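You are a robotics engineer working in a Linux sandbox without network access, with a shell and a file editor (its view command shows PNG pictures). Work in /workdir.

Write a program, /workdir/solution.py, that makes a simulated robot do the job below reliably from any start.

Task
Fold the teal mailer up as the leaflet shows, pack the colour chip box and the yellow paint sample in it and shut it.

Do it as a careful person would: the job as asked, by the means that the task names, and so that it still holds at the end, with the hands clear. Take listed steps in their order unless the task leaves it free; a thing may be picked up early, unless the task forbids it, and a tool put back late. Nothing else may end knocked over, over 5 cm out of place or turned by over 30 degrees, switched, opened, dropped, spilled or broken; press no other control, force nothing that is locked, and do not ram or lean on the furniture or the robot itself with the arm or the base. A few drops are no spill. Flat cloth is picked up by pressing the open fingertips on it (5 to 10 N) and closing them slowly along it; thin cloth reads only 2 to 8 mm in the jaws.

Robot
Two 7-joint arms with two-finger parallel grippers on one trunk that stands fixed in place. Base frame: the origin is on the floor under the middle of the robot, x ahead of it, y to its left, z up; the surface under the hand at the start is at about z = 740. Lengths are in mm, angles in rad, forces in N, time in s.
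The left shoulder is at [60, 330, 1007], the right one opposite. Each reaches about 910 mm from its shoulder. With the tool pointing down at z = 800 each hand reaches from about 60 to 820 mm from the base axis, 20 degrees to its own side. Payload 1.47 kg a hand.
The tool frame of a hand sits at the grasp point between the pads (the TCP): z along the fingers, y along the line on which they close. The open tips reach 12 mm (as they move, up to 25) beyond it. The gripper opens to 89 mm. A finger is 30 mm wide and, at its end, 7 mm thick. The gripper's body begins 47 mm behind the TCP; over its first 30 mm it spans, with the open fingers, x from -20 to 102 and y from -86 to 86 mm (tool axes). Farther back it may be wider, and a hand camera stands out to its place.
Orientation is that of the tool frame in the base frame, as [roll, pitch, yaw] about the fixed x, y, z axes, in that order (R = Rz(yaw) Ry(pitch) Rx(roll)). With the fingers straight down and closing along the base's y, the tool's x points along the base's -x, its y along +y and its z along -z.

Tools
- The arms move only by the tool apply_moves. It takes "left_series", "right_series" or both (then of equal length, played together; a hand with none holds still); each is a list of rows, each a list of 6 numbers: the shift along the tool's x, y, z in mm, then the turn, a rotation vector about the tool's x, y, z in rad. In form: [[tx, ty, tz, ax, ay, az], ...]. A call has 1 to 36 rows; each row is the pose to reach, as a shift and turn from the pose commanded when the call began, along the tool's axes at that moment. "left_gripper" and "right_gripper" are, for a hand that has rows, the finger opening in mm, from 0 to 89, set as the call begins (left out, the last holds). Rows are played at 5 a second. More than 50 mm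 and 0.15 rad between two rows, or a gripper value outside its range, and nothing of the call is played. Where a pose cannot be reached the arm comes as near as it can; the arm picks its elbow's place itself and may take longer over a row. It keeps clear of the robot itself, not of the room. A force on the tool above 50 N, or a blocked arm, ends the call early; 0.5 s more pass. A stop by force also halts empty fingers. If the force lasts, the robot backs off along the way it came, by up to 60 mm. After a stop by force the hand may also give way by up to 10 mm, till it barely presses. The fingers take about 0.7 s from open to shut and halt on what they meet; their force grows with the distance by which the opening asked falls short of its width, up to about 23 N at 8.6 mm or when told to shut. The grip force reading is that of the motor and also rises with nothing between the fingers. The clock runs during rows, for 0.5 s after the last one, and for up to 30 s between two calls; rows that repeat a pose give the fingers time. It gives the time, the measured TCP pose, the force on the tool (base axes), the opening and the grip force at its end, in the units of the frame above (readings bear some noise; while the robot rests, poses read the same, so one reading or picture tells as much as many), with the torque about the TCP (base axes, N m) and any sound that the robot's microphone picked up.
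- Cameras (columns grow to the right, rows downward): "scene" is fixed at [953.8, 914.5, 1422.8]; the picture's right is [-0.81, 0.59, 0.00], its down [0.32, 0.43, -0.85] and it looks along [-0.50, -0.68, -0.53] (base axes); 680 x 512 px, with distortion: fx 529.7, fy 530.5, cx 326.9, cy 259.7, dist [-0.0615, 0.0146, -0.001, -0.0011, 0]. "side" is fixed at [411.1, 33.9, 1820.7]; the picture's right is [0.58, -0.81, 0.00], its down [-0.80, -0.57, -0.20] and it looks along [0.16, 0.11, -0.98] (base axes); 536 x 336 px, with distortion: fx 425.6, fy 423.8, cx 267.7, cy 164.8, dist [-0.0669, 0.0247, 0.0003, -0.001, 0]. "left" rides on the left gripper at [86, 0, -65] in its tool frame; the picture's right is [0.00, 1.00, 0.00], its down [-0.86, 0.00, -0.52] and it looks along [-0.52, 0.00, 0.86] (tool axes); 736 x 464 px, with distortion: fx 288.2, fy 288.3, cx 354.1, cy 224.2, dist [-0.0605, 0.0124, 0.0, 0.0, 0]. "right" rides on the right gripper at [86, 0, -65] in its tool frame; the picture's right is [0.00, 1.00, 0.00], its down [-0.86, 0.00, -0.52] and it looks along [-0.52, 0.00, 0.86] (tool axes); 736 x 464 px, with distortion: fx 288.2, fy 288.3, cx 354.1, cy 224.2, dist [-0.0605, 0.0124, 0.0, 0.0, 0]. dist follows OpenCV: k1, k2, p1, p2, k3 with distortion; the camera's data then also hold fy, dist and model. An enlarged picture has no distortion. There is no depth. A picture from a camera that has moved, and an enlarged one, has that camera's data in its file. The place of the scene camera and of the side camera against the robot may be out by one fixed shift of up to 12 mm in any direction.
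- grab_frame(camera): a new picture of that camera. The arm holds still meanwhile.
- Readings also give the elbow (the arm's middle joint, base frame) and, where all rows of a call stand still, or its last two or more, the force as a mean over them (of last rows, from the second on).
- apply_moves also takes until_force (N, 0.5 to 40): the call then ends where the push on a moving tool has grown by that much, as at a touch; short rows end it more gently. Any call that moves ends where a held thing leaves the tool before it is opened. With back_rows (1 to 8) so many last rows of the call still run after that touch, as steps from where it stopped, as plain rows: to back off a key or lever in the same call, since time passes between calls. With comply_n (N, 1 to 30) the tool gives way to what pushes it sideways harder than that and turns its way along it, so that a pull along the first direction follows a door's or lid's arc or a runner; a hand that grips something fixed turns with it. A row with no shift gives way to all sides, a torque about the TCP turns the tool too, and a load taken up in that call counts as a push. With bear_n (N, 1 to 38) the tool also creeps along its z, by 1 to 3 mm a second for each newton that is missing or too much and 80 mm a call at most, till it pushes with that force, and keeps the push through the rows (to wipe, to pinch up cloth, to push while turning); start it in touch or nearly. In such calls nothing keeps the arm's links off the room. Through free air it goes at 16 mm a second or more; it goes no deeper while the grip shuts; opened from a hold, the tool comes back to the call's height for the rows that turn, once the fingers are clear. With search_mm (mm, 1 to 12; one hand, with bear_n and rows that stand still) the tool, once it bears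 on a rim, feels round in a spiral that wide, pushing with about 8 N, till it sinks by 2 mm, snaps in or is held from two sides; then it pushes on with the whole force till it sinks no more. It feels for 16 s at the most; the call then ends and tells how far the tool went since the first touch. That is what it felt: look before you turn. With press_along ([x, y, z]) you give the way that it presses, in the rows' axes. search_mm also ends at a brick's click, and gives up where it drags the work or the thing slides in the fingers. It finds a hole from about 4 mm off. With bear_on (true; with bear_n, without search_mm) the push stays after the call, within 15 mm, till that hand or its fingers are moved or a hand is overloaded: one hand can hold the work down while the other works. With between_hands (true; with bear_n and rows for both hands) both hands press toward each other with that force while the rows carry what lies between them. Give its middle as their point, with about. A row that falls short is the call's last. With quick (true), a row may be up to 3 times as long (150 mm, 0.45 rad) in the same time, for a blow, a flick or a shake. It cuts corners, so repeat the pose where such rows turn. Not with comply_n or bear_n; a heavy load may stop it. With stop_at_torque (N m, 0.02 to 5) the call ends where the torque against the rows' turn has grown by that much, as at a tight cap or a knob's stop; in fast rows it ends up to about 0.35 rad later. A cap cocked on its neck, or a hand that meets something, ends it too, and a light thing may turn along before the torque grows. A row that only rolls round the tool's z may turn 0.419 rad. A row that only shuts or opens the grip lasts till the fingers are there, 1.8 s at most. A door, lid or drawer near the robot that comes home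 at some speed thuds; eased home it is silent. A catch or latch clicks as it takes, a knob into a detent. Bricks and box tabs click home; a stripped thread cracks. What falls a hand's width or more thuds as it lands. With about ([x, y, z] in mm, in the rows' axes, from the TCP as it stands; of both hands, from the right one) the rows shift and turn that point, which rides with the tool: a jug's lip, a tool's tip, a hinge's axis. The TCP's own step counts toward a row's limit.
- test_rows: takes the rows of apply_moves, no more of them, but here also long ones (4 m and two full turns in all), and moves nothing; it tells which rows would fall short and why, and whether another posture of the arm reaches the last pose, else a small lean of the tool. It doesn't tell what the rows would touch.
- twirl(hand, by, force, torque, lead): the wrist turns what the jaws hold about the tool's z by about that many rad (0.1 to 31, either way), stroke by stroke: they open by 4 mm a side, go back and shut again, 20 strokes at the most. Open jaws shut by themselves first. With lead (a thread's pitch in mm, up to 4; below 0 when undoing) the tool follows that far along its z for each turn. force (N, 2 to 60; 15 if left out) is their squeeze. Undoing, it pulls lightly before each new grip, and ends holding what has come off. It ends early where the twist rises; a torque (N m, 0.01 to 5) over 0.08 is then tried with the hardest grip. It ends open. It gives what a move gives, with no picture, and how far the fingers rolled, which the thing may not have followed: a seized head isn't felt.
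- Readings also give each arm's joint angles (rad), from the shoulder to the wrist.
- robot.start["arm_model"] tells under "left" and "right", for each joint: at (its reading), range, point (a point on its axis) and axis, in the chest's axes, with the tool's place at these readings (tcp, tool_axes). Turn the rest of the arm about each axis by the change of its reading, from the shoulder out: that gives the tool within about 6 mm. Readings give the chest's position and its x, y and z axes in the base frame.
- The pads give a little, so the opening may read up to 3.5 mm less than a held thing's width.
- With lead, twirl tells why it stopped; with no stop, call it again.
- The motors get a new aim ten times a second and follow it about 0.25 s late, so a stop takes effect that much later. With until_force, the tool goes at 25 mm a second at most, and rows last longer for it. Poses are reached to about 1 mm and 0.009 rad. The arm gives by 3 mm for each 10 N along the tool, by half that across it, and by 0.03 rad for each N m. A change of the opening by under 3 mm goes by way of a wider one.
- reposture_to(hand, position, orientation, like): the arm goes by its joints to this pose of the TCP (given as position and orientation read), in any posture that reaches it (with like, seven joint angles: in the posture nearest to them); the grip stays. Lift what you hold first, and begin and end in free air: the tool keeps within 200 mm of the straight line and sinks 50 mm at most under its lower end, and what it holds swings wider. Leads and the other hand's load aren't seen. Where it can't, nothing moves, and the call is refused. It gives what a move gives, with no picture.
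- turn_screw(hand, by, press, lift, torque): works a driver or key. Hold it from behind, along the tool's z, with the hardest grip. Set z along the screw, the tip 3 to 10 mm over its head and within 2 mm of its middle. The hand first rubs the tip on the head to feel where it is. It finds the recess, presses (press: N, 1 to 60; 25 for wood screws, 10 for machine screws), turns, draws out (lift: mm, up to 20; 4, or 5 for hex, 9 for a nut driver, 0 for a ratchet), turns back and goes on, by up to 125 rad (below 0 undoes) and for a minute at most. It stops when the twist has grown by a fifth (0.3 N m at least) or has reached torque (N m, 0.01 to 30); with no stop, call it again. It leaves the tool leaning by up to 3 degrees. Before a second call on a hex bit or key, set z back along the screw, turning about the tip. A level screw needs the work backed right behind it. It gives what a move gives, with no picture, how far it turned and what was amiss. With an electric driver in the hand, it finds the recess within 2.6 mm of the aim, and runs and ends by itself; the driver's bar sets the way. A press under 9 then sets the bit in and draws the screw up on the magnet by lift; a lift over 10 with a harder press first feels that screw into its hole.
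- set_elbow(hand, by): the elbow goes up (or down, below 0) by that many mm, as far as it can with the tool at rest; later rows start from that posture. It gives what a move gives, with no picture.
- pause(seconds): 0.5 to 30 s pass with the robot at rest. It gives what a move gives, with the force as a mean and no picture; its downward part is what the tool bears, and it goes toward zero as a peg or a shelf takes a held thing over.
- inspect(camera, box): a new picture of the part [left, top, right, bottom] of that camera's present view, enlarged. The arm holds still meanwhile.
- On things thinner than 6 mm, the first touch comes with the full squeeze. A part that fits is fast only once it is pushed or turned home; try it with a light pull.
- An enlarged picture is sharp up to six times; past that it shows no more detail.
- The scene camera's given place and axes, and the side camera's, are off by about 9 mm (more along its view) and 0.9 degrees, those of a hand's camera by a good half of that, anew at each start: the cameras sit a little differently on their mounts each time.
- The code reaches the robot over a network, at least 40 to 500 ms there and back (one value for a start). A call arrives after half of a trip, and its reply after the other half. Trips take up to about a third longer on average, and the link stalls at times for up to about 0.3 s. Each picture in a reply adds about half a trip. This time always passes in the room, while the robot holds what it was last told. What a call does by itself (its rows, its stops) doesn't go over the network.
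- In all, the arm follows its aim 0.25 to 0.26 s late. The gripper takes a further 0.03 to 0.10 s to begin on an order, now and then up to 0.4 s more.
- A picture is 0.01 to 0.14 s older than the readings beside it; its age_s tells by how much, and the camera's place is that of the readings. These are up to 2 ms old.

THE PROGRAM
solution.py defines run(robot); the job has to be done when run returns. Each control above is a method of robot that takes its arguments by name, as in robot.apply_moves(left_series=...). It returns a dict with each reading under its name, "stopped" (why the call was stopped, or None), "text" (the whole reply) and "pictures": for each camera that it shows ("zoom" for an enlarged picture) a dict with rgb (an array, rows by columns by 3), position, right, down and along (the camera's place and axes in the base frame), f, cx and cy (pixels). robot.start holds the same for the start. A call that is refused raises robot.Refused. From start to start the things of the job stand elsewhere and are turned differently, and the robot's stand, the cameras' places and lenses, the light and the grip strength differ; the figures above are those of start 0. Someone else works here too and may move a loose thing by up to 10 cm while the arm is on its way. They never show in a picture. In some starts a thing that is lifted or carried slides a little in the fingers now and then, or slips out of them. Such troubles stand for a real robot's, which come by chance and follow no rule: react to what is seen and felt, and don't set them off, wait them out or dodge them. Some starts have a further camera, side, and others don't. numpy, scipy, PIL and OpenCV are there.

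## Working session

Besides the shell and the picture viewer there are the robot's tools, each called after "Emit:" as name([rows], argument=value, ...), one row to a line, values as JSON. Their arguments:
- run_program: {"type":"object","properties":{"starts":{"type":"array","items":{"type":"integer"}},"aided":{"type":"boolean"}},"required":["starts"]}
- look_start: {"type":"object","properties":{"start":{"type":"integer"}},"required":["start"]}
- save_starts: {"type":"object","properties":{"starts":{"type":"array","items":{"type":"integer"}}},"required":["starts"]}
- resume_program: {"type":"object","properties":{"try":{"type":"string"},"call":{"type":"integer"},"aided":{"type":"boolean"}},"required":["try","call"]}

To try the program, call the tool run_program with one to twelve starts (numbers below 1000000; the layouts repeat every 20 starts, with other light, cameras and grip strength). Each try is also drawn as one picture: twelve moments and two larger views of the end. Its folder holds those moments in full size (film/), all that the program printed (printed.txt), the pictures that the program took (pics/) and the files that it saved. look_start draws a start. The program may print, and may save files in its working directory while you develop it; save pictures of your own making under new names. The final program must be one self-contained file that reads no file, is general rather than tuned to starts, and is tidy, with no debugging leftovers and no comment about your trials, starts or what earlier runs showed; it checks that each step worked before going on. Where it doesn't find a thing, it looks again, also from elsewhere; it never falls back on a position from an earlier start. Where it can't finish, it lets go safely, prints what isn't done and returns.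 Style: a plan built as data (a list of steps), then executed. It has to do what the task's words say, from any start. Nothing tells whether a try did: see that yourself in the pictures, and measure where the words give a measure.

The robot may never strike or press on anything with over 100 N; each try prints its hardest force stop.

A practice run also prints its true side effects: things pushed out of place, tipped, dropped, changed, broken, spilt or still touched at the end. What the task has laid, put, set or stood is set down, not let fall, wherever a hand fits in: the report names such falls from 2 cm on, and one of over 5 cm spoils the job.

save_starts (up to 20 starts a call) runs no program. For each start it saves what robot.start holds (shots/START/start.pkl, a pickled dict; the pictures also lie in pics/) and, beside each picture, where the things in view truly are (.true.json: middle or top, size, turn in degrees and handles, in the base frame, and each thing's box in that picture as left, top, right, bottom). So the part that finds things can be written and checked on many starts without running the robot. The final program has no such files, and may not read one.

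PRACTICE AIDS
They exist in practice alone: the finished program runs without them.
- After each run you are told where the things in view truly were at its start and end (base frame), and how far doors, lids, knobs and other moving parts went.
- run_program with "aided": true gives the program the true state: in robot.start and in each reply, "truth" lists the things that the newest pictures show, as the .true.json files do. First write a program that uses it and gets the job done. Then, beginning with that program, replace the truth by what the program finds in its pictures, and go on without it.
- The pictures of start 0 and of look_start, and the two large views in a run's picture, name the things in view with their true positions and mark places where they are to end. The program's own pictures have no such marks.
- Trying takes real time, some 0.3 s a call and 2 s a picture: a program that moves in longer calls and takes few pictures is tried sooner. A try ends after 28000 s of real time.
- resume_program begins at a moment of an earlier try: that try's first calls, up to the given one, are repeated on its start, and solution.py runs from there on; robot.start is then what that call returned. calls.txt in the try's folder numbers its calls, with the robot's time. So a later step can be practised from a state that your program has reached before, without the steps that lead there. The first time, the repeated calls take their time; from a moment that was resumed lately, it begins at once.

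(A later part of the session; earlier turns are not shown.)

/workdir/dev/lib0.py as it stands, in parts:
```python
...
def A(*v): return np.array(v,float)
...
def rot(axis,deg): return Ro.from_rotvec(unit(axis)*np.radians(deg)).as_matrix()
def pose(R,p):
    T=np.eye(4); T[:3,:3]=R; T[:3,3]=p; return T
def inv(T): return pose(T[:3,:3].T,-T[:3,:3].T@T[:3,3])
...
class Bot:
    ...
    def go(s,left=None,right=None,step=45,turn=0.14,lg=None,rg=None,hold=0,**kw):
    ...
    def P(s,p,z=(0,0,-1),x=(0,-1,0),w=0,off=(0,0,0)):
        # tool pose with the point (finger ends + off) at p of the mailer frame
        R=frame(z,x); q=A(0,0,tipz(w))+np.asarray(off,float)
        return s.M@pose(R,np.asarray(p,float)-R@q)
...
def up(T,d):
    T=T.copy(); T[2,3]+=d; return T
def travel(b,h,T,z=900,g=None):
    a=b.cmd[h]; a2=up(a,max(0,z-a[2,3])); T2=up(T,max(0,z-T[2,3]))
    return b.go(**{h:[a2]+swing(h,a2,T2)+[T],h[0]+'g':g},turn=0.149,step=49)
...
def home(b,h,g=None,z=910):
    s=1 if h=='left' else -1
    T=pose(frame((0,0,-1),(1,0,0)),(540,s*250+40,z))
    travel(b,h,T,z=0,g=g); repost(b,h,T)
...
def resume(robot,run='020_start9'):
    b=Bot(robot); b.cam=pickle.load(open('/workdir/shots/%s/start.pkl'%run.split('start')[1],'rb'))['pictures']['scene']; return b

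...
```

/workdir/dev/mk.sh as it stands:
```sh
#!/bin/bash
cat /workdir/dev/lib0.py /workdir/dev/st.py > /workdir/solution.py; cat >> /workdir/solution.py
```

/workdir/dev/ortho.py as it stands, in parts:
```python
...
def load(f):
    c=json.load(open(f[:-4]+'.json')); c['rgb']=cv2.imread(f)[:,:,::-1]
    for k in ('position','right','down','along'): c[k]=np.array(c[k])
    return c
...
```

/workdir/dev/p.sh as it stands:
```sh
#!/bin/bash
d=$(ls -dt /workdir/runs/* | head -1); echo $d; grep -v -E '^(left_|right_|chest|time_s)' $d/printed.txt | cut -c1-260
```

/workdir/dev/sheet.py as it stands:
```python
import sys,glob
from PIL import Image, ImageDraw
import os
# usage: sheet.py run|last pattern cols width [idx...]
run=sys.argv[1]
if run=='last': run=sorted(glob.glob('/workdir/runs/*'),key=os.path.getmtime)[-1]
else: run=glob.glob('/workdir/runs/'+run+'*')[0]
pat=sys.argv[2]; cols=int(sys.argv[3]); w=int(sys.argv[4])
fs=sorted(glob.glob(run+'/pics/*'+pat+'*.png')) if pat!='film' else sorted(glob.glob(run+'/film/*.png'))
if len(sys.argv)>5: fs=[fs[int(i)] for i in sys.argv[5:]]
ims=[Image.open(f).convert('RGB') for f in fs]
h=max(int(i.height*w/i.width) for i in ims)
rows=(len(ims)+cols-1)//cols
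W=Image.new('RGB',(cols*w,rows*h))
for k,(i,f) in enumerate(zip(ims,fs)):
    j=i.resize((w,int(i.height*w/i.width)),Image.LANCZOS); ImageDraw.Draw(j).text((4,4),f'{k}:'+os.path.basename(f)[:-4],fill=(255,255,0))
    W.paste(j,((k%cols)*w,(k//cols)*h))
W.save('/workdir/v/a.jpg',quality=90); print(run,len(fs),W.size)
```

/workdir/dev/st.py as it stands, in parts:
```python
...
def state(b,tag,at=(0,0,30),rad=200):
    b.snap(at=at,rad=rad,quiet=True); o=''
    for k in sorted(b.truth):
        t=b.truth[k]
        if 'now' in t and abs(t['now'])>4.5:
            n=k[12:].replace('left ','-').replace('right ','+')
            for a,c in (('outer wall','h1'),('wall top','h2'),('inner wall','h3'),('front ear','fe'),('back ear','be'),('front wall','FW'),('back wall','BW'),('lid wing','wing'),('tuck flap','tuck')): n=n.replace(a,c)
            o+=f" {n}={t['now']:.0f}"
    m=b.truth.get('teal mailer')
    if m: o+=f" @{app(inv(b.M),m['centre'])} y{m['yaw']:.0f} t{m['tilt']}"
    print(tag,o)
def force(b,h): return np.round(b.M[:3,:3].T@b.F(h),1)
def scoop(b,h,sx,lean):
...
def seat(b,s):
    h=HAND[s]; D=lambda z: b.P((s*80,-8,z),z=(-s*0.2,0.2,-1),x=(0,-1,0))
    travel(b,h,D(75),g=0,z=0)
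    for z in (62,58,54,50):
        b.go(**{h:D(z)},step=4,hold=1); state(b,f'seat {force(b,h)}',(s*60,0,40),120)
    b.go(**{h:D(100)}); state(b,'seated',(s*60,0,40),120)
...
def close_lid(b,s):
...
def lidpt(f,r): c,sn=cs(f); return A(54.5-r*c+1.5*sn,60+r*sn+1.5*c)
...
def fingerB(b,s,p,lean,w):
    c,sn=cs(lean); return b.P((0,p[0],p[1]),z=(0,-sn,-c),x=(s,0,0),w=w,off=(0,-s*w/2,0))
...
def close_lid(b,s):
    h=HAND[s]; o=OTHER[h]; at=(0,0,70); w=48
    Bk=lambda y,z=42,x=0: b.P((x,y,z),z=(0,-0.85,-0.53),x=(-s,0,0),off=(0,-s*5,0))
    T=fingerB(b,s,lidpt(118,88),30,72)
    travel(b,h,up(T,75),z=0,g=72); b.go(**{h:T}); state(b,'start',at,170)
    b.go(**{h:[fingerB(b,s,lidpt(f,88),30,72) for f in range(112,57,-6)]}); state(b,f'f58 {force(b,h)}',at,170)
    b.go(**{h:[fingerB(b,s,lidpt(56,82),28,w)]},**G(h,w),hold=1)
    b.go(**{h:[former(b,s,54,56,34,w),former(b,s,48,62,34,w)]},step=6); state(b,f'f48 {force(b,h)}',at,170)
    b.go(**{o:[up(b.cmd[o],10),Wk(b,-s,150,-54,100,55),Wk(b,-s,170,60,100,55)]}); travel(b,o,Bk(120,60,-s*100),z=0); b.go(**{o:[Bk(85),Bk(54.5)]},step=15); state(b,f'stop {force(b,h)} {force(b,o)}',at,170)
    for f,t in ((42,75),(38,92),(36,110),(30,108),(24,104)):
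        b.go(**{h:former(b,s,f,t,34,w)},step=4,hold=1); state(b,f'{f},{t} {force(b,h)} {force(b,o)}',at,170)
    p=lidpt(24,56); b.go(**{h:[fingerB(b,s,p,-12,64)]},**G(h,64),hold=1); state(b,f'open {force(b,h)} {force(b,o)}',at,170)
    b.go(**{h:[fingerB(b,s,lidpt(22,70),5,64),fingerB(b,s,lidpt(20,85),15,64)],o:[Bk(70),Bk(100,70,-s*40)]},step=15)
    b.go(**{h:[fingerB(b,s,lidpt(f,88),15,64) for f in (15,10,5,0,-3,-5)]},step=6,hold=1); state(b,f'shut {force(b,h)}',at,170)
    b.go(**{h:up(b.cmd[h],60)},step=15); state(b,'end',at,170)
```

Emit:
resume_program(try="041_start9", call=239, aided=true)

```text
start 9: the program ran to its end; ended at 569 s after 35 calls; force stops 0; side effects: none; picture: runs/042_start9/film.png
truly, at the start (base frame, mm): teal mailer middle [504.0, 56.0, 741.0], turned -100.0 degrees; colour chip box middle [534.0, -185.0, 748.0], turned -107.0 degrees; teal mailer inside top [508.0, 55.0, 743.0], turned -100.0 degrees; yellow paint sample middle [611.0, 310.0, 750.0], turned 91.0 degrees; teal mailer left inner wall middle [536.0, 231.0, 741.0], turned to -0.0 degrees (shut 90.0, open 0.0); teal mailer left wall top middle [531.0, 199.0, 741.0], turned to -0.0 degrees (shut 90.0, open 0.0); teal mailer left front ear middle [445.0, 171.0, 741.0], turned to -0.0 degrees (shut 90.0, open 0.0); teal mailer right inner wall middle [472.0, -119.0, 741.0], turned to -0.0 degrees (shut 90.0, open 0.0); teal mailer left outer wall middle [525.0, 167.0, 741.0], turned to -0.0 degrees (shut 90.0, open 0.0); teal mailer right wall top middle [478.0, -87.0, 741.0], turned to -0.0 degrees (shut 90.0, open 0.0); teal mailer right outer wall middle [484.0, -55.0, 741.0], turned to -0.0 degrees (shut 90.0, open 0.0); teal mailer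 right front ear middle [407.0, -30.0, 741.0], turned to -0.0 degrees (shut 90.0, open 0.0); teal mailer right back ear middle [564.0, -59.0, 741.0], turned to 0.0 degrees (shut 90.0, open 0.0); teal mailer left back ear middle [601.0, 142.0, 741.0], turned to 0.0 degrees (shut 90.0, open 0.0); teal mailer front wall middle [425.0, 71.0, 741.0], turned to 0.0 degrees (shut 90.0, open 0.0); teal mailer right lid wing middle [645.0, -65.0, 741.0], turned to 0.0 degrees (shut 90.0, open 0.0)
truly, at the end (base frame, mm): teal mailer middle [565.0, 40.0, 741.0], turned 90.0 degrees; colour chip box middle [568.0, 15.0, 751.0], turned -180.0 degrees; yellow paint sample middle [571.0, 81.0, 753.0], turned 180.0 degrees; teal mailer left wall top middle [565.0, -40.0, 801.0], turned to 81.4 degrees (shut 90.0, open 0.0); teal mailer right wall top middle [565.0, 120.0, 800.0], turned to 91.3 degrees (shut 90.0, open 0.0); teal mailer right lid wing middle [567.0, 111.0, 816.0], turned to 92.9 degrees (shut 90.0, open 0.0); teal mailer left lid wing middle [567.0, -31.0, 816.0], turned to 93.3 degrees (shut 90.0, open 0.0); teal mailer left outer wall middle [565.0, -44.0, 771.0], turned to 89.6 degrees (shut 90.0, open 0.0); teal mailer right outer wall middle [565.0, 123.0, 771.0], turned to 89.5 degrees (shut 90.0, open 0.0); teal mailer left back ear middle [537.0, -40.0, 769.0], turned to 89.5 degrees (shut 90.0, open 0.0); teal mailer right back ear middle [536.0, 120.0, 769.0], turned to 89.5 degrees (shut 90.0, open 0.0); teal mailer left inner wall middle [565.0, -37.0, 773.0], turned to 97.8 degrees (shut 90.0, open 0.0); teal mailer right inner wall middle [565.0, 116.0, 772.0], turned to 88.0 degrees (shut 90.0, open 0.0); teal mailer left front ear middle [595.0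, -40.0, 770.0], turned to 89.4 degrees (shut 90.0, open 0.0); teal mailer lid middle [553.0, 40.0, 832.0], turned to 48.9 degrees (shut 90.0, open 0.0); teal mailer tuck flap middle [617.0, 40.0, 862.0], turned to 43.5 degrees (shut 90.0, open 0.0)
truly, parts that move: teal mailer left inner wall turns from 90 (shut) to 0 (open) degrees: -0 at the start, -0 to 98.4 on the way, 97.8 at the end; teal mailer left wall top turns from 90 (shut) to 0 (open) degrees: -0 at the start, -0 to 81.4 on the way, 81.4 at the end; teal mailer left front ear turns from 90 (shut) to 0 (open) degrees: -0 at the start, -0 to 89.4 on the way, 89.4 at the end; teal mailer right inner wall turns from 90 (shut) to 0 (open) degrees: -0 at the start, -0 to 88 on the way, 88 at the end; teal mailer left outer wall turns from 90 (shut) to 0 (open) degrees: -0 at the start, -0 to 89.6 on the way, 89.6 at the end; teal mailer right wall top turns from 90 (shut) to 0 (open) degrees: -0 at the start, -0 to 94.1 on the way, 91.3 at the end; teal mailer right outer wall turns from 90 (shut) to 0 (open) degrees: -0 at the start, -0 to 89.5 on the way, 89.5 at the end; teal mailer right front ear turns from 90 (shut) to 0 (open) degrees: -0 at the start, -0 to 89.4 on the way, 89.4 at the end
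e=90 -fe=89 -h3=98 -wing=93 -h1=90 -h2=81 lid=37 +wing=93 +h2=91 tuck=72 @[-2. -2.  1.] y90 t0
  NOTE: the right forearm leant on something, up to 33 N
  NOTE: stops so far: 1
  ELBOW [176.6, -469.9, 1240.6]
  STOP: stopped in row 2 (right hand): the arm was blocked (forearm on something outside); the com
  NOTE: the right forearm leant on something, up to 42 N
  NOTE: hardest press of base, trunk or arm so far: 37 N
  NOTE: stops so far: 2
  ELBOW [183.6, -474.4, 1240.4]
  STOP: stopped in row 3 (right hand): the arm was blocked; the commanded pose is now the measured
stop [-0.7  0.6  1.9] [ 0.7 -0.5  0.6]  BW=91 FW=88 -be=90 -h3=98 -wing=93 -h1=90 -h2=81 lid=36 +h3=88 +wing=93 +h2=91 tuck=72 @[-3. -2.  1.] y90 t0
  ELBOW [178.7, -471.4, 1241.8]
42,75 [-0.2 -0.6  2.1] [0.5 0.7 0.2]  BW=91 FW=88 -be=90 -h3=98 -wing=93 -h1=90 -h2=81 lid=42 +h3=88 +wing=93 +h2=91 tuck=85 @[-3. -2.  1.] y90 t0
  ELBOW [178.7, -471.4, 1241.8]
38,92 [-0.4 -1.5  2.2] [-0.2  0.1  0.3]  BW=91 FW=88 -be=90 -fe=89 -h3=98 -wing=93 -h2=81 lid=49 +h3=88 +wing=93 +h2=91 tuck=92 @[-2.  4.  1.] y90 t0
  ELBOW [178.7, -471.4, 1241.8]
36,110 [-0.1 -1.7  3.7] [ 0.5 -0.2 -0.5]  BW=91 FW=88 -be=90 -fe=89 -h3=98 -wing=93 -h2=81 lid=57 +h3=88 +wing=93 +h2=91 tuck=85 @[-3. 17.  1.] y90 t0
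  ELBOW [178.7, -471.4, 1241.8]
30,108 [-0.2  0.9  1.7] [-0.1  0.4  0.8]  FW=88 -be=90 -fe=89 -h3=98 -wing=93 -h2=81 lid=63 +h3=88 +wing=93 +h1=90 +h2=91 tuck=80 @[-2. 19.  1.] y90 t0
  ELBOW [178.7, -471.4, 1241.8]
24,104 [ 0.2 -0.5  0.6] [-0.1 -0.3  0.4]  FW=88 -be=90 -fe=89 -h3=98 -wing=93 -h2=81 lid=68 +h3=88 +wing=93 +h1=90 +h2=91 tuck=74 @[-2. 20.  1.] y90 t0
  ELBOW [178.7, -471.4, 1241.8]
open [-0.6  0.9  1.8] [-1.   0.2  0.6]  FW=88 -be=90 -fe=89 -h3=98 -wing=93 -h2=81 lid=68 +h3=88 +wing=93 +h1=90 +h2=91 tuck=56 @[-2. 19.  1.] y90 t0
  NOTE: the right forearm leant on something, up to 27 N
  NOTE: stops so far: 3
  ELBOW [181.8, -473.1, 1236.7]
  STOP: stopped in row 2 (right hand): the arm was blocked; the commanded pose is now the measured
  ELBOW [181.8, -473.1, 1236.7]
shut [-1.1  1.1  2.5]  BW=91 FW=89 -fe=89 -h3=98 -wing=93 -h2=81 lid=86 +fe=89 +h3=88 +wing=93 +h2=91 tuck=40 @[ -3. -25.   1.] y90 t0
  ELBOW [181.8, -473.1, 1236.7]
end  FW=89 -be=90 -fe=89 -h3=98 -wing=93 -h1=90 -h2=81 lid=49 +h3=88 +wing=93 +h2=91 tuck=44 @[ -3. -25.   1.] y90 t0
  ELBOW [181.8, -473.1, 1236.7]
later  -be=90 -fe=89 -h3=98 -wing=93 -h1=90 -h2=81 lid=49 +be=90 +h3=88 +wing=93 +h1=90 +h2=91 @[ -3. -25.   1.] y90 t0
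```

```bash
cd /workdir; bash dev/p.sh | head -12; python3 - <<'EOF'
s=open('/workdir/dev/st.py').read()
s=s.replace("""Bk=lambda y,z=42,x=0: b.P((x,y,z),z=(0,-0.85,-0.53),x=(-s,0,0),off=(0,-s*5,0))""","""Bk=lambda y,z=42,x=0: b.P((x,y,z),z=(s*0.56,-0.56,-0.61),x=(-s,-1,0),off=(15,-s*5,0))""")
s=s.replace("""travel(b,o,Bk(120,60,-s*100),z=0); b.go(**{o:[Bk(85),Bk(54.5)]},step=15)""","""travel(b,o,Bk(100,70,-s*130),z=0); b.go(**{o:[Bk(85,50,-s*30),Bk(70),Bk(54)]},step=20)""")
s=s.replace("""    print(tag,o)
def force""","""    print(tag,o,'E',round(b.r['right_elbow'][1]))
def force""")
open('/workdir/dev/st.py','w').write(s)
EOF
bash dev/mk.sh <<'EOF'
def run(robot):
    b=resume(robot); b.M=pose(rot((0,0,1),90),A(540,43,740))
    close_lid(b,1)
    home(b,'left'); home(b,'right'); robot.pause(seconds=20); state(b,'later',(0,0,50),170)
EOF
```

```text
/workdir/runs/042_start9
start  BW=87 FW=88 -be=89 -fe=89 -h3=98 -wing=93 -h1=90 -h2=81 lid=-14 +wing=93 +h2=92 tuck=56 @[-2. -1.  2.] y90 t0
f58 [-0.4  1.1  1.7]  BW=91 FW=88 -be=90 -fe=89 -h3=98 -wing=93 -h1=90 -h2=81 lid=26 +wing=93 +h2=91 tuck=55 @[-2. -2.  2.] y90 t1
f48 [0.2 0.1 2.5]  BW=91 FW=88 -be=90 -fe=89 -h3=98 -wing=93 -h1=90 -h2=81 lid=37 +wing=93 +h2=91 tuck=72 @[-2. -2.  1.] y90 t0
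  NOTE: the right forearm leant on something, up to 33 N
  NOTE: stops so far: 1
  ELBOW [176.6, -469.9, 1240.6]
  STOP: stopped in row 2 (right hand): the arm was blocked (forearm on something outside); the com
  NOTE: the right forearm leant on something, up to 42 N
  NOTE: hardest press of base, trunk or arm so far: 37 N
  NOTE: stops so far: 2
  ELBOW [183.6, -474.4, 1240.4]
```

Emit:
resume_program(try="041_start9", call=239, aided=true)

```text
start 9: the program ran to its end; ended at 568 s after 35 calls; force stops 0; side effects: none; picture: runs/043_start9/film.png
truly, at the start (base frame, mm): teal mailer middle [504.0, 56.0, 741.0], turned -100.0 degrees; colour chip box middle [534.0, -185.0, 748.0], turned -107.0 degrees; teal mailer inside top [508.0, 55.0, 743.0], turned -100.0 degrees; yellow paint sample middle [611.0, 310.0, 750.0], turned 91.0 degrees; teal mailer left inner wall middle [536.0, 231.0, 741.0], turned to -0.0 degrees (shut 90.0, open 0.0); teal mailer left wall top middle [531.0, 199.0, 741.0], turned to -0.0 degrees (shut 90.0, open 0.0); teal mailer left front ear middle [445.0, 171.0, 741.0], turned to -0.0 degrees (shut 90.0, open 0.0); teal mailer right inner wall middle [472.0, -119.0, 741.0], turned to -0.0 degrees (shut 90.0, open 0.0); teal mailer left outer wall middle [525.0, 167.0, 741.0], turned to -0.0 degrees (shut 90.0, open 0.0); teal mailer right wall top middle [478.0, -87.0, 741.0], turned to -0.0 degrees (shut 90.0, open 0.0); teal mailer right outer wall middle [484.0, -55.0, 741.0], turned to -0.0 degrees (shut 90.0, open 0.0); teal mailer right front ear middle [407.0, -30.0, 741.0], turned to -0.0 degrees (shut 90.0, open 0.0); teal mailer right back ear middle [564.0, -59.0, 741.0], turned to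 0.0 degrees (shut 90.0, open 0.0); teal mailer left back ear middle [601.0, 142.0, 741.0], turned to 0.0 degrees (shut 90.0, open 0.0); teal mailer front wall middle [425.0, 71.0, 741.0], turned to 0.0 degrees (shut 90.0, open 0.0); teal mailer right lid wing middle [645.0, -65.0, 741.0], turned to 0.0 degrees (shut 90.0, open 0.0)
truly, at the end (base frame, mm): teal mailer middle [579.0, 39.0, 741.0], turned 90.0 degrees; colour chip box middle [579.0, 14.0, 751.0], turned 180.0 degrees; teal mailer inside top [575.0, 39.0, 743.0], turned 90.0 degrees; yellow paint sample middle [581.0, 78.0, 753.0], turned 179.0 degrees; teal mailer left lid wing middle [580.0, -32.0, 818.0], turned to 93.3 degrees (shut 90.0, open 0.0); teal mailer left wall top middle [579.0, -41.0, 801.0], turned to 81.4 degrees (shut 90.0, open 0.0); teal mailer right lid wing middle [580.0, 110.0, 818.0], turned to 92.9 degrees (shut 90.0, open 0.0); teal mailer right wall top middle [579.0, 119.0, 800.0], turned to 91.3 degrees (shut 90.0, open 0.0); teal mailer left outer wall middle [579.0, -45.0, 771.0], turned to 89.6 degrees (shut 90.0, open 0.0); teal mailer left back ear middle [550.0, -41.0, 769.0], turned to 89.5 degrees (shut 90.0, open 0.0); teal mailer right outer wall middle [579.0, 122.0, 771.0], turned to 89.5 degrees (shut 90.0, open 0.0); teal mailer right back ear middle [550.0, 119.0, 769.0], turned to 89.5 degrees (shut 90.0, open 0.0); teal mailer left inner wall middle [579.0, -38.0, 773.0], turned to 97.8 degrees (shut 90.0, open 0.0); teal mailer right inner wall middle [579.0, 115.0, 772.0], turned to 88.0 degrees (shut 90.0, open 0.0); teal mailer left front ear middle [611.0, -41.0, 772.0], turned to 89.4 degrees (shut 90.0, open 0.0); teal mailer right front ear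 middle [611.0, 119.0, 772.0], turned to 89.4 degrees (shut 90.0, open 0.0)
truly, parts that move: teal mailer left inner wall turns from 90 (shut) to 0 (open) degrees: -0 at the start, -0 to 98.4 on the way, 97.8 at the end; teal mailer left wall top turns from 90 (shut) to 0 (open) degrees: -0 at the start, -0 to 81.4 on the way, 81.4 at the end; teal mailer left front ear turns from 90 (shut) to 0 (open) degrees: -0 at the start, -0 to 89.4 on the way, 89.4 at the end; teal mailer right inner wall turns from 90 (shut) to 0 (open) degrees: -0 at the start, -0 to 88 on the way, 88 at the end; teal mailer left outer wall turns from 90 (shut) to 0 (open) degrees: -0 at the start, -0 to 89.6 on the way, 89.6 at the end; teal mailer right wall top turns from 90 (shut) to 0 (open) degrees: -0 at the start, -0 to 91.7 on the way, 91.3 at the end; teal mailer right outer wall turns from 90 (shut) to 0 (open) degrees: -0 at the start, -0 to 89.5 on the way, 89.5 at the end; teal mailer right front ear turns from 90 (shut) to 0 (open) degrees: -0 at the start, -0 to 89.4 on the way, 89.4 at the end
start  BW=87 FW=88 -be=89 -fe=89 -h3=98 -wing=93 -h1=90 -h2=81 lid=-14 +wing=93 +h2=92 tuck=56 @[-2. -1.  2.] y90 t0 E -278
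f58 [-0.   1.8  1.7]  BW=91 FW=89 -be=90 -fe=89 -h3=98 -wing=93 -h1=90 -h2=81 lid=26 +wing=93 +h2=91 tuck=55 @[-2. -2.  2.] y90 t1 E -278
f48 [0.2 0.1 2.1]  BW=91 FW=88 -be=90 -fe=89 -h3=98 -wing=93 -h1=90 -h2=81 lid=37 +wing=93 +h2=91 tuck=73 @[-2. -2.  2.] y90 t0 E -278
stop [-1.1 -0.3  1.6] [0.3 0.  0.1]  BW=91 -be=90 -h3=98 -wing=93 -h1=90 -h2=81 lid=37 +be=90 +h3=88 +wing=93 +h2=91 tuck=73 @[-2. -2.  1.] y90 t0 E -215
42,75 [ 0.2 -0.8  1.9] [-0.3 -0.8 -0.2]  BW=91 FW=88 -be=90 -h3=98 -wing=93 -h2=81 lid=44 +be=90 +h3=88 +wing=93 +h2=91 tuck=85 @[-2. -2.  1.] y90 t0 E -215
38,92 [ 0.4 -1.9  1.8] [0.8 1.1 0.5]  BW=91 FW=88 -be=90 -h3=98 -wing=93 -h2=81 lid=50 +be=90 +h3=88 +wing=93 +h2=91 tuck=93 @[-2.  3.  1.] y90 t0 E -214
36,110 [ 0.7 -3.4  2.5] [-0.5  1.3  0.1]  BW=91 FW=88 -be=90 -h3=98 -wing=93 -h2=81 lid=52 +be=90 +h3=88 +wing=93 +h2=91 tuck=108 @[-2.  3.  1.] y90 t0 E -214
30,108 [-1.2 -1.9  1.9] [-0.9  1.1  1.7]  BW=91 FW=88 -be=90 -h3=98 -wing=93 -h2=81 lid=57 +be=90 +h3=88 +wing=93 +h2=91 tuck=108 @[-2.  3.  1.] y90 t0 E -214
24,104 [-1.3 -0.3  2.2] [-0.6  1.1 -0.8]  BW=91 FW=88 -be=90 -wing=93 -h2=81 lid=63 +be=90 +fe=89 +h3=88 +wing=93 +h2=91 tuck=104 @[-1.  2.  1.] y90 t0 E -214
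open [-0.5  0.3  3.1] [ 0.1 -0.1 -0.4]  BW=91 FW=84 -be=90 -wing=93 -h2=81 lid=62 +be=90 +fe=89 +h3=88 +wing=93 +h2=91 tuck=100 @[-2.  1.  1.] y90 t0 E -212
shut [-1.   2.1  4.1]  BW=91 FW=84 -h3=98 -wing=93 -h2=81 lid=84 +fe=89 +h3=88 +wing=93 +h1=90 +h2=91 tuck=41 @[ -4. -39.   1.] y90 t0 E -256
end  BW=91 FW=84 -h3=98 -wing=93 -h2=81 lid=47 +fe=89 +h3=88 +wing=93 +h1=90 +h2=91 tuck=51 @[ -4. -39.   1.] y90 t0 E -256
later  -be=90 -fe=89 -h3=98 -wing=93 -h1=90 -h2=81 +be=90 +fe=89 +h3=88 +wing=93 +h1=90 +h2=91 @[ -4. -39.   1.] y90 t0 E -305
```

```bash
cd /workdir; tail -22 runs/043_start9/calls.txt | head -14; python3 dev/sheet.py last zoom 4 400
```

```text
253 511.7 s inspect
254 514.1 s apply_moves
255 514.6 s inspect
256 516.9 s apply_moves
257 517.4 s inspect
258 519.5 s apply_moves
259 519.9 s inspect
260 522.0 s apply_moves
261 522.5 s inspect
262 524.3 s apply_moves
263 524.9 s inspect
264 527.5 s apply_moves
265 530.8 s apply_moves
266 531.2 s inspect
/workdir/runs/043_start9 14 (1600, 1204)
```

View /workdir/v/a.jpg

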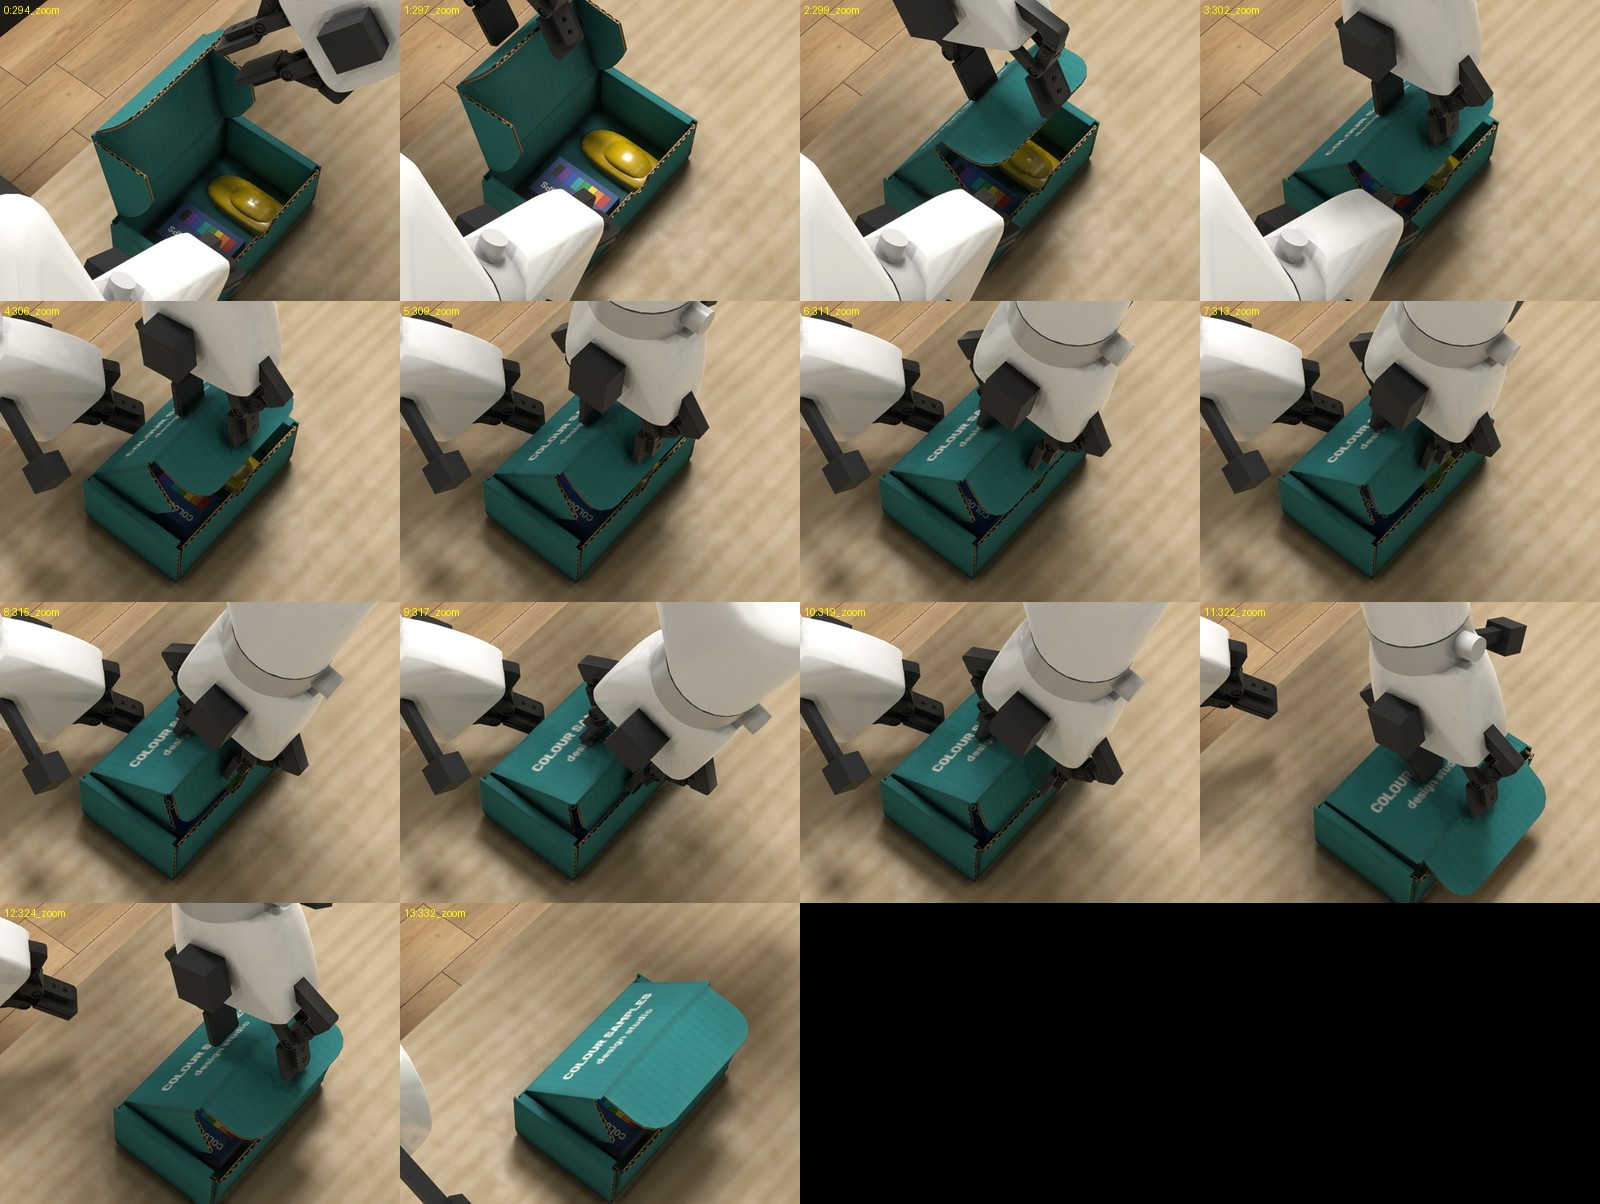

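```bash
cd /workdir; bash dev/mk.sh <<'EOF'
def run(robot):
    b=resume(robot); b.M=pose(rot((0,0,1),90),A(540,43,740)); s=1; h='left'; o='right'; w=48; at=(0,0,60)
    for f,l in ((18,-16),(12,-9),(6,-2),(0,6),(-7,12)):
        b.go(**{h:fingerB(b,s,lidpt(f,53),l,w)},step=4,turn=0.05,hold=1); state(b,f'{f} {force(b,h)} {force(b,o)}',at,150)
    b.go(**{h:up(b.cmd[h],60),o:b.M@pose(np.eye(3),(-50,50,40))@inv(b.M)@b.cmd[o]},step=15); state(b,'end',at,150)
    home(b,'left'); home(b,'right'); robot.pause(seconds=20); state(b,'later',(0,0,50),170)
    for k in ('lid','tuck flap'): print(b.truth.get('teal mailer '+k))
EOF
```

```text
(no output)
```

Emit:
resume_program(try="043_start9", call=261, aided=true)

```text
start 9: the program ran to its end; ended at 572 s after 18 calls; force stops 0; side effects: none; picture: runs/044_start9/film.png
truly, at the start (base frame, mm): teal mailer middle [504.0, 56.0, 741.0], turned -100.0 degrees; colour chip box middle [534.0, -185.0, 748.0], turned -107.0 degrees; teal mailer inside top [508.0, 55.0, 743.0], turned -100.0 degrees; yellow paint sample middle [611.0, 310.0, 750.0], turned 91.0 degrees; teal mailer left inner wall middle [536.0, 231.0, 741.0], turned to -0.0 degrees (shut 90.0, open 0.0); teal mailer left wall top middle [531.0, 199.0, 741.0], turned to -0.0 degrees (shut 90.0, open 0.0); teal mailer left front ear middle [445.0, 171.0, 741.0], turned to -0.0 degrees (shut 90.0, open 0.0); teal mailer right inner wall middle [472.0, -119.0, 741.0], turned to -0.0 degrees (shut 90.0, open 0.0); teal mailer left outer wall middle [525.0, 167.0, 741.0], turned to -0.0 degrees (shut 90.0, open 0.0); teal mailer right wall top middle [478.0, -87.0, 741.0], turned to -0.0 degrees (shut 90.0, open 0.0); teal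 mailer right outer wall middle [484.0, -55.0, 741.0], turned to -0.0 degrees (shut 90.0, open 0.0); teal mailer right front ear middle [407.0, -30.0, 741.0], turned to -0.0 degrees (shut 90.0, open 0.0); teal mailer right back ear middle [564.0, -59.0, 741.0], turned to 0.0 degrees (shut 90.0, open 0.0); teal mailer left back ear middle [601.0, 142.0, 741.0], turned to 0.0 degrees (shut 90.0, open 0.0); teal mailer front wall middle [425.0, 71.0, 741.0], turned to 0.0 degrees (shut 90.0, open 0.0); teal mailer right lid wing middle [645.0, -65.0, 741.0], turned to 0.0 degrees (shut 90.0, open 0.0)
truly, at the end (base frame, mm): teal mailer middle [539.0, 40.0, 741.0], turned 90.0 degrees; colour chip box middle [539.0, 16.0, 751.0], turned 180.0 degrees; teal mailer inside top [535.0, 40.0, 743.0], turned 90.0 degrees; yellow paint sample middle [542.0, 78.0, 753.0], turned 179.0 degrees; teal mailer left wall top middle [539.0, -40.0, 801.0], turned to 81.4 degrees (shut 90.0, open 0.0); teal mailer right wall top middle [539.0, 120.0, 800.0], turned to 91.3 degrees (shut 90.0, open 0.0); teal mailer right outer wall middle [539.0, 124.0, 771.0], turned to 89.5 degrees (shut 90.0, open 0.0); teal mailer left outer wall middle [539.0, -43.0, 771.0], turned to 89.6 degrees (shut 90.0, open 0.0); teal mailer left front ear middle [570.0, -40.0, 771.0], turned to 89.4 degrees (shut 90.0, open 0.0); teal mailer left inner wall middle [539.0, -36.0, 773.0], turned to 97.8 degrees (shut 90.0, open 0.0); teal mailer right front ear middle [570.0, 120.0, 771.0], turned to 89.4 degrees (shut 90.0, open 0.0); teal mailer right inner wall middle [539.0, 117.0, 772.0], turned to 88.0 degrees (shut 90.0, open 0.0); teal mailer right back ear middle [510.0, 120.0, 769.0], turned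 to 89.5 degrees (shut 90.0, open 0.0); teal mailer left back ear middle [510.0, -40.0, 769.0], turned to 89.5 degrees (shut 90.0, open 0.0); teal mailer right lid wing middle [538.0, 111.0, 777.0], turned to 93.0 degrees (shut 90.0, open 0.0); teal mailer left lid wing middle [537.0, -31.0, 777.0], turned to 93.3 degrees (shut 90.0, open 0.0)
truly, parts that move: teal mailer left inner wall turns from 90 (shut) to 0 (open) degrees: -0 at the start, -0 to 98.4 on the way, 97.8 at the end; teal mailer left wall top turns from 90 (shut) to 0 (open) degrees: -0 at the start, -0 to 81.4 on the way, 81.4 at the end; teal mailer left front ear turns from 90 (shut) to 0 (open) degrees: -0 at the start, -0 to 89.4 on the way, 89.4 at the end; teal mailer right inner wall turns from 90 (shut) to 0 (open) degrees: -0 at the start, -0 to 88 on the way, 88 at the end; teal mailer left outer wall turns from 90 (shut) to 0 (open) degrees: -0 at the start, -0 to 89.6 on the way, 89.6 at the end; teal mailer right wall top turns from 90 (shut) to 0 (open) degrees: -0 at the start, -0 to 91.7 on the way, 91.3 at the end; teal mailer right outer wall turns from 90 (shut) to 0 (open) degrees: -0 at the start, -0 to 89.5 on the way, 89.5 at the end; teal mailer right front ear turns from 90 (shut) to 0 (open) degrees: -0 at the start, -0 to 89.4 on the way, 89.4 at the end
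18 [ 0.  -3.6  4.3] [-0.7  2.8 -0.2]  BW=91 FW=86 -be=90 -wing=93 -h2=81 lid=69 +be=90 +fe=89 +h3=88 +wing=93 +h2=91 tuck=101 @[-1.  4.  1.] y90 t0 E -214
12 [-0.6 -1.5  3.4] [ 0.3  3.  -0.4]  BW=91 FW=85 -be=90 -wing=93 -h2=81 lid=75 +be=90 +fe=89 +h3=88 +wing=93 +h2=91 tuck=99 @[-2.  4.  1.] y90 t0 E -214
6 [-0.1 -1.2  2.8] [-0.1  1.3  0. ]  BW=91 FW=85 -be=90 -wing=93 -h2=81 lid=82 +be=90 +fe=89 +h3=88 +wing=93 +h2=91 tuck=95 @[-2.  3.  1.] y90 t0 E -214
0 [ 0.9 -0.2  2.5] [-0.4  0.4  0.8]  BW=91 FW=85 -be=90 -h3=98 -wing=93 -h2=81 lid=90 +fe=89 +h3=88 +wing=93 +h2=91 tuck=89 @[-2.  3.  1.] y90 t0 E -214
-7 [1.8 3.6 7.5] [ 1.1 -0.4 -0.2]  BW=91 FW=85 -be=90 -h3=98 -wing=93 -h2=81 lid=91 +fe=89 +h3=88 +wing=93 +h2=91 tuck=88 @[-3.  1.  1.] y90 t0 E -213
end  BW=91 FW=85 -be=90 -h3=98 -wing=93 -h2=81 lid=91 +fe=89 +h3=88 +wing=93 +h2=91 tuck=88 @[-3.  1.  1.] y90 t0 E -271
later  -be=90 -fe=89 -h3=98 -wing=93 -h1=90 -h2=81 +be=90 +fe=89 +h3=88 +wing=93 +h1=90 +h2=91 @[-3.  1.  1.] y90 t0 E -302
None
None
```

View /workdir/runs/044_start9/film.png

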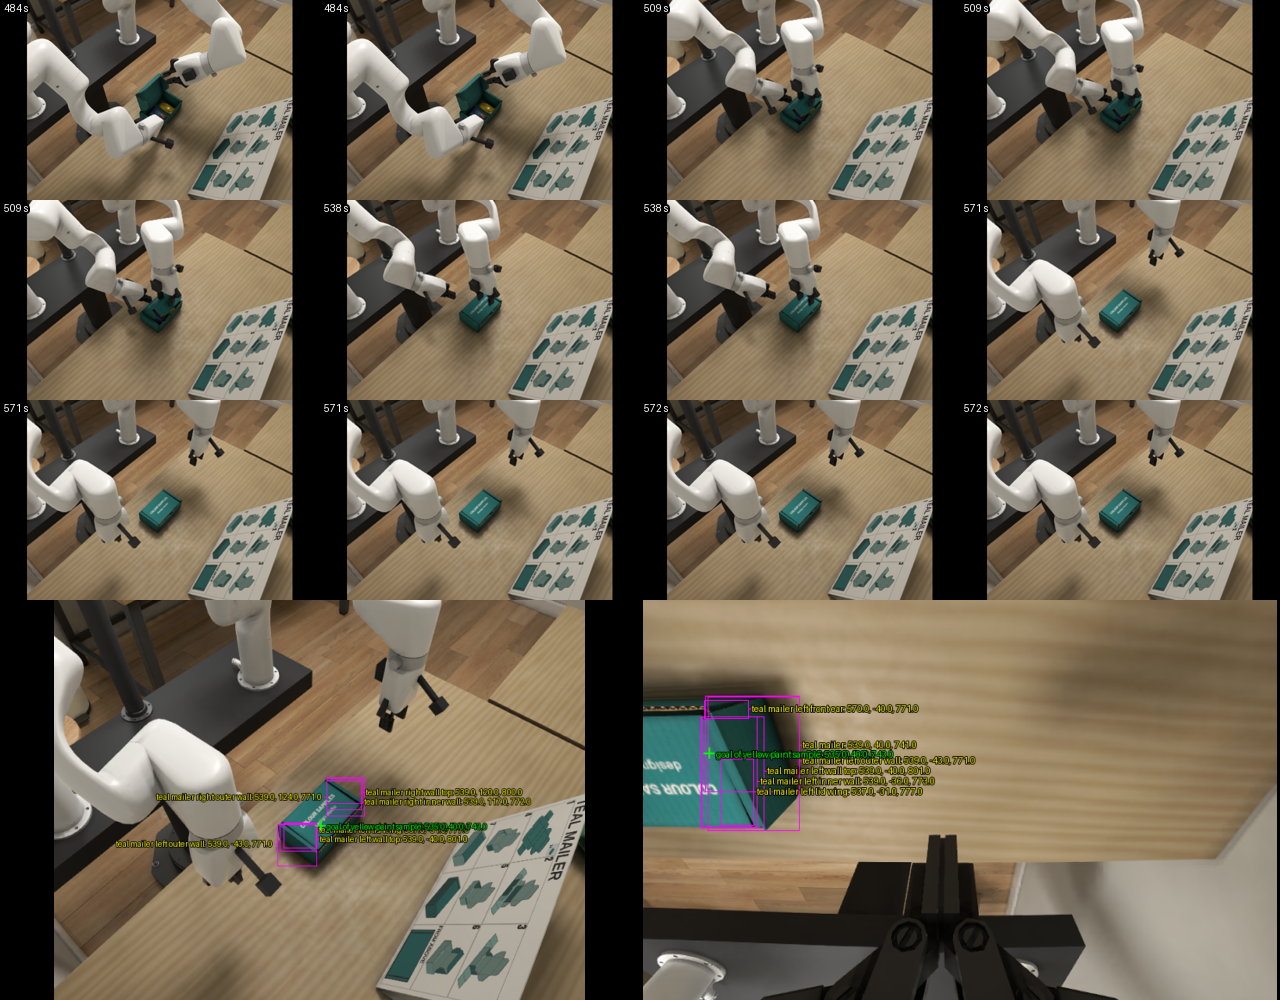

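```bash
cd /workdir
python3 - <<'EOF'
import pickle,json,glob,numpy as np
for i in range(20):
    s=pickle.load(open(f'/workdir/shots/{i}/start.pkl','rb'))
    th={}
    for f in glob.glob(f'/workdir/shots/{i}/pics/*.true.json'):
        j=json.load(open(f)); j=j['things'] if isinstance(j,dict) else j
        for t in j: th[t['name']]=t
    g=lambda n:(f"({th[n]['centre'][0]:.0f},{th[n]['centre'][1]:.0f},{th[n]['yaw']:.0f})" if n in th else '-')
    print(i,g('teal mailer'),g('colour chip box'),g('yellow paint sample'),'L',np.round(s['left_position']).astype(int).tolist(),'R',np.round(s['right_position']).astype(int).tolist(),'sc',np.round(s['pictures']['scene']['position']).astype(int).tolist(),'side' in s['pictures'],[k for k in th if not k.startswith('teal') and k not in('colour chip box','yellow paint sample')])
EOF
```

```text
0 (560,73,-122) (566,-156,50) (574,381,100) L [308, 644, 1039] R [451, -102, 989] sc [954, 914, 1423] True []
1 (686,-34,69) (507,-158,83) (689,262,-130) L [352, 604, 1080] R [498, -242, 996] sc [-6, 678, 1946] True []
2 (550,85,-78) (542,-325,-25) (589,459,-58) L [460, 272, 997] R [440, -143, 1037] sc [492, 719, 1566] True []
3 (657,97,67) (489,-320,-144) (530,342,-61) L [388, 253, 1084] R [454, -90, 1015] sc [953, 415, 1656] True []
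4 (613,34,152) (533,-356,-159) (745,291,-110) L [349, 607, 1046] R [436, -154, 1038] sc [568, 875, 1537] True []
5 (506,-40,-51) (577,-394,68) (510,267,108) L [448, 118, 1009] R [569, -344, 1016] sc [176, 550, 1399] True []
6 (549,-79,-57) (704,-349,-97) (648,311,-179) L [450, 108, 1034] R [327, -628, 1030] sc [110, -536, 1684] True []
7 (592,101,-172) (547,-385,72) (476,315,146) L [578, 321, 985] R [439, -148, 992] sc [926, 1020, 1552] True []
8 (506,145,-39) (638,-181,-128) (486,456,-142) L [480, 363, 1030] R [453, -96, 976] sc [0, 656, 1384] True []
9 (504,56,-100) (534,-185,-107) (611,310,91) L [468, 248, 1029] R [443, -134, 1041] sc [820, -350, 1550] True []
10 (576,161,129) (472,-129,-125) (401,401,20) L [407, 324, 1048] R [522, -10, 1016] sc [729, -282, 1582] True []
11 (648,-73,144) (758,-391,-139) (636,243,-141) L [493, 114, 981] R [252, -552, 1015] sc [1110, -443, 1634] True []
12 (616,-163,67) (538,-492,30) (567,308,178) L [446, 123, 993] R [464, -282, 1014] sc [1032, -404, 1630] True []
13 (468,28,-71) (564,-233,162) (507,280,15) L [468, 224, 992] R [439, -147, 995] sc [184, 615, 1366] True []
14 (561,-97,-140) (597,-401,-167) (457,197,14) L [448, 114, 1019] R [502, -303, 983] sc [817, 313, 1595] True []
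15 (544,54,-8) (475,-109,-157) (465,400,-59) L [406, 222, 1030] R [378, -101, 1072] sc [47, 936, 1647] True []
16 (590,74,-67) (732,-143,-99) (630,306,-152) L [576, 263, 997] R [532, -198, 988] sc [1147, -215, 1465] True []
17 (494,-58,-80) (581,-314,87) (671,165,-60) L [476, 636, 993] R [423, -189, 1083] sc [281, 644, 1679] True []
18 (608,-1,49) (633,-284,77) (592,329,91) L [470, 228, 1004] R [430, -170, 1039] sc [246, 633, 1374] True []
19 (656,117,110) (670,-185,-95) (666,409,-156) L [404, 226, 1083] R [306, -491, 1006] sc [270, 655, 1551] True []
```

```bash
cd /workdir; python3 - <<'EOF'
import pickle,json,glob,numpy as np
from PIL import Image, ImageDraw
W=Image.new('RGB',(5*380,4*286))
for i in range(20):
    s=pickle.load(open(f'/workdir/shots/{i}/start.pkl','rb'))
    th={}
    for f in glob.glob(f'/workdir/shots/{i}/pics/*.true.json'):
        j=json.load(open(f)); j=j['things'] if isinstance(j,dict) else j
        for t in j: th[t['name']]=t
    m=th['teal mailer']; c=s['pictures']['left']
    print(i,m['centre'][2],m['size'],th['colour chip box']['size'],th['yellow paint sample']['size'],s['chest position'],np.round(s['left_orientation'],2),np.round(s['right_orientation'],2),round(c['f']),c['rgb'].shape[:2],s['pictures']['scene']['rgb'].shape[:2])
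    im=Image.fromarray(s['pictures']['side']['rgb']).resize((380,238)); ImageDraw.Draw(im).text((3,3),str(i),fill=(255,0,0)); W.paste(im,((i%5)*380,(i//5)*240))
W.crop((0,0,1900,960)).save('v/a.jpg',quality=88)
print(s.keys(), s['pictures']['left'].keys())
EOF
```

```text
0 741.0 [166.0, 103.0, 3.0] [70.0, 45.0, 17.0] [76.0, 40.0, 20.0] [0.0, 0.0, 1007.0] [3.14 0.   3.14] [3.14 0.   3.14] 288 (464, 736) (512, 680)
1 741.0 [166.0, 103.0, 3.0] [70.0, 45.0, 17.0] [76.0, 40.0, 20.0] [0.2, 0.2, 1006.9] [ 3.14  0.   -3.14] [-3.14  0.   -3.14] 288 (464, 736) (512, 680)
2 741.0 [166.0, 103.0, 3.0] [70.0, 45.0, 17.0] [76.0, 40.0, 20.0] [-0.1, 0.0, 1006.7] [ 3.14  0.   -3.14] [-3.14  0.   -3.14] 288 (464, 736) (512, 680)
3 741.0 [166.0, 103.0, 3.0] [70.0, 45.0, 17.0] [76.0, 40.0, 20.0] [0.1, 0.1, 1006.9] [-3.14  0.    3.14] [3.14 0.   3.14] 288 (464, 736) (512, 680)
4 741.0 [166.0, 103.0, 3.0] [70.0, 45.0, 17.0] [76.0, 40.0, 20.0] [0.0, 0.0, 1006.7] [3.14 0.   3.14] [ 3.14  0.   -3.14] 288 (464, 736) (512, 680)
5 741.0 [166.0, 103.0, 3.0] [70.0, 45.0, 17.0] [76.0, 40.0, 20.0] [-0.0, 0.0, 1007.0] [3.14 0.   3.14] [-3.14  0.    3.14] 288 (464, 736) (512, 680)
6 741.0 [166.0, 103.0, 3.0] [70.0, 45.0, 17.0] [76.0, 40.0, 20.0] [-0.0, 0.1, 1007.2] [ 3.14  0.   -3.14] [3.14 0.   3.14] 288 (464, 736) (512, 680)
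7 741.0 [166.0, 103.0, 3.0] [70.0, 45.0, 17.0] [76.0, 40.0, 20.0] [0.2, -0.1, 1007.0] [ 3.14  0.   -3.14] [-3.14  0.   -3.14] 288 (464, 736) (512, 680)
8 741.0 [166.0, 103.0, 3.0] [70.0, 45.0, 17.0] [76.0, 40.0, 20.0] [-0.1, -0.0, 1007.2] [-3.14  0.   -3.14] [-3.14  0.    3.14] 288 (464, 736) (512, 680)
9 741.0 [166.0, 103.0, 3.0] [70.0, 45.0, 17.0] [76.0, 40.0, 20.0] [-0.2, -0.1, 1007.1] [3.14 0.   3.14] [-3.14  0.   -3.14] 288 (464, 736) (512, 680)
10 741.0 [166.0, 103.0, 3.0] [70.0, 45.0, 17.0] [76.0, 40.0, 20.0] [0.1, -0.0, 1007.0] [-3.14  0.   -3.14] [3.14 0.   3.14] 288 (464, 736) (512, 680)
11 741.0 [166.0, 103.0, 3.0] [70.0, 45.0, 17.0] [76.0, 40.0, 20.0] [-0.2, -0.2, 1007.1] [-3.14  0.   -3.14] [-3.14  0.    3.14] 288 (464, 736) (512, 680)
12 741.0 [166.0, 103.0, 3.0] [70.0, 45.0, 17.0] [76.0, 40.0, 20.0] [-0.1, 0.1, 1007.1] [-3.14  0.   -3.14] [ 3.14  0.   -3.14] 288 (464, 736) (512, 680)
13 741.0 [166.0, 103.0, 3.0] [70.0, 45.0, 17.0] [76.0, 40.0, 20.0] [0.0, -0.2, 1007.1] [ 3.14  0.   -3.14] [-3.14  0.   -3.14] 288 (464, 736) (512, 680)
14 741.0 [166.0, 103.0, 3.0] [70.0, 45.0, 17.0] [76.0, 40.0, 20.0] [-0.1, 0.1, 1007.0] [ 3.14  0.   -3.14] [-3.14  0.    3.14] 288 (464, 736) (512, 680)
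15 741.0 [166.0, 103.0, 3.0] [70.0, 45.0, 17.0] [76.0, 40.0, 20.0] [-0.0, 0.0, 1007.1] [-3.14  0.    3.14] [3.14 0.   3.14] 288 (464, 736) (512, 680)
16 741.0 [166.0, 103.0, 3.0] [70.0, 45.0, 17.0] [76.0, 40.0, 20.0] [-0.1, 0.1, 1007.2] [3.14 0.   3.14] [-3.14  0.    3.14] 288 (464, 736) (512, 680)
17 741.0 [166.0, 103.0, 3.0] [70.0, 45.0, 17.0] [76.0, 40.0, 20.0] [0.1, -0.2, 1007.0] [-3.14  0.    3.14] [ 3.14  0.   -3.14] 288 (464, 736) (512, 680)
18 741.0 [166.0, 103.0, 3.0] [70.0, 45.0, 17.0] [76.0, 40.0, 20.0] [-0.3, 0.1, 1007.0] [-3.14  0.   -3.14] [-3.14  0.    3.14] 288 (464, 736) (512, 680)
19 741.0 [166.0, 103.0, 3.0] [70.0, 45.0, 17.0] [76.0, 40.0, 20.0] [0.1, -0.2, 1007.0] [ 3.14  0.   -3.14] [3.14 0.   3.14] 288 (464, 736) (512, 680)
dict_keys(['stopped', 'text', 'time_s', 'left_position', 'left_orientation', 'left_force', 'left_wrist_torque', 'left_gripper_width', 'left_gripper_force', 'left_joint angles', 'left_elbow', 'right_position', 'right_orientation', 'right_force', 'right_wrist_torque', 'right_gripper_width', 'right_gripper_force', 'right_joint angles', 'right_elbow', 'chest position', 'chest axes', 'pictures', 'arm_model']) dict_keys(['position', 'right', 'down', 'along', 'f', 'cx', 'cy', 'fy', 'dist', 'model', 'age_s', 'rgb'])
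```

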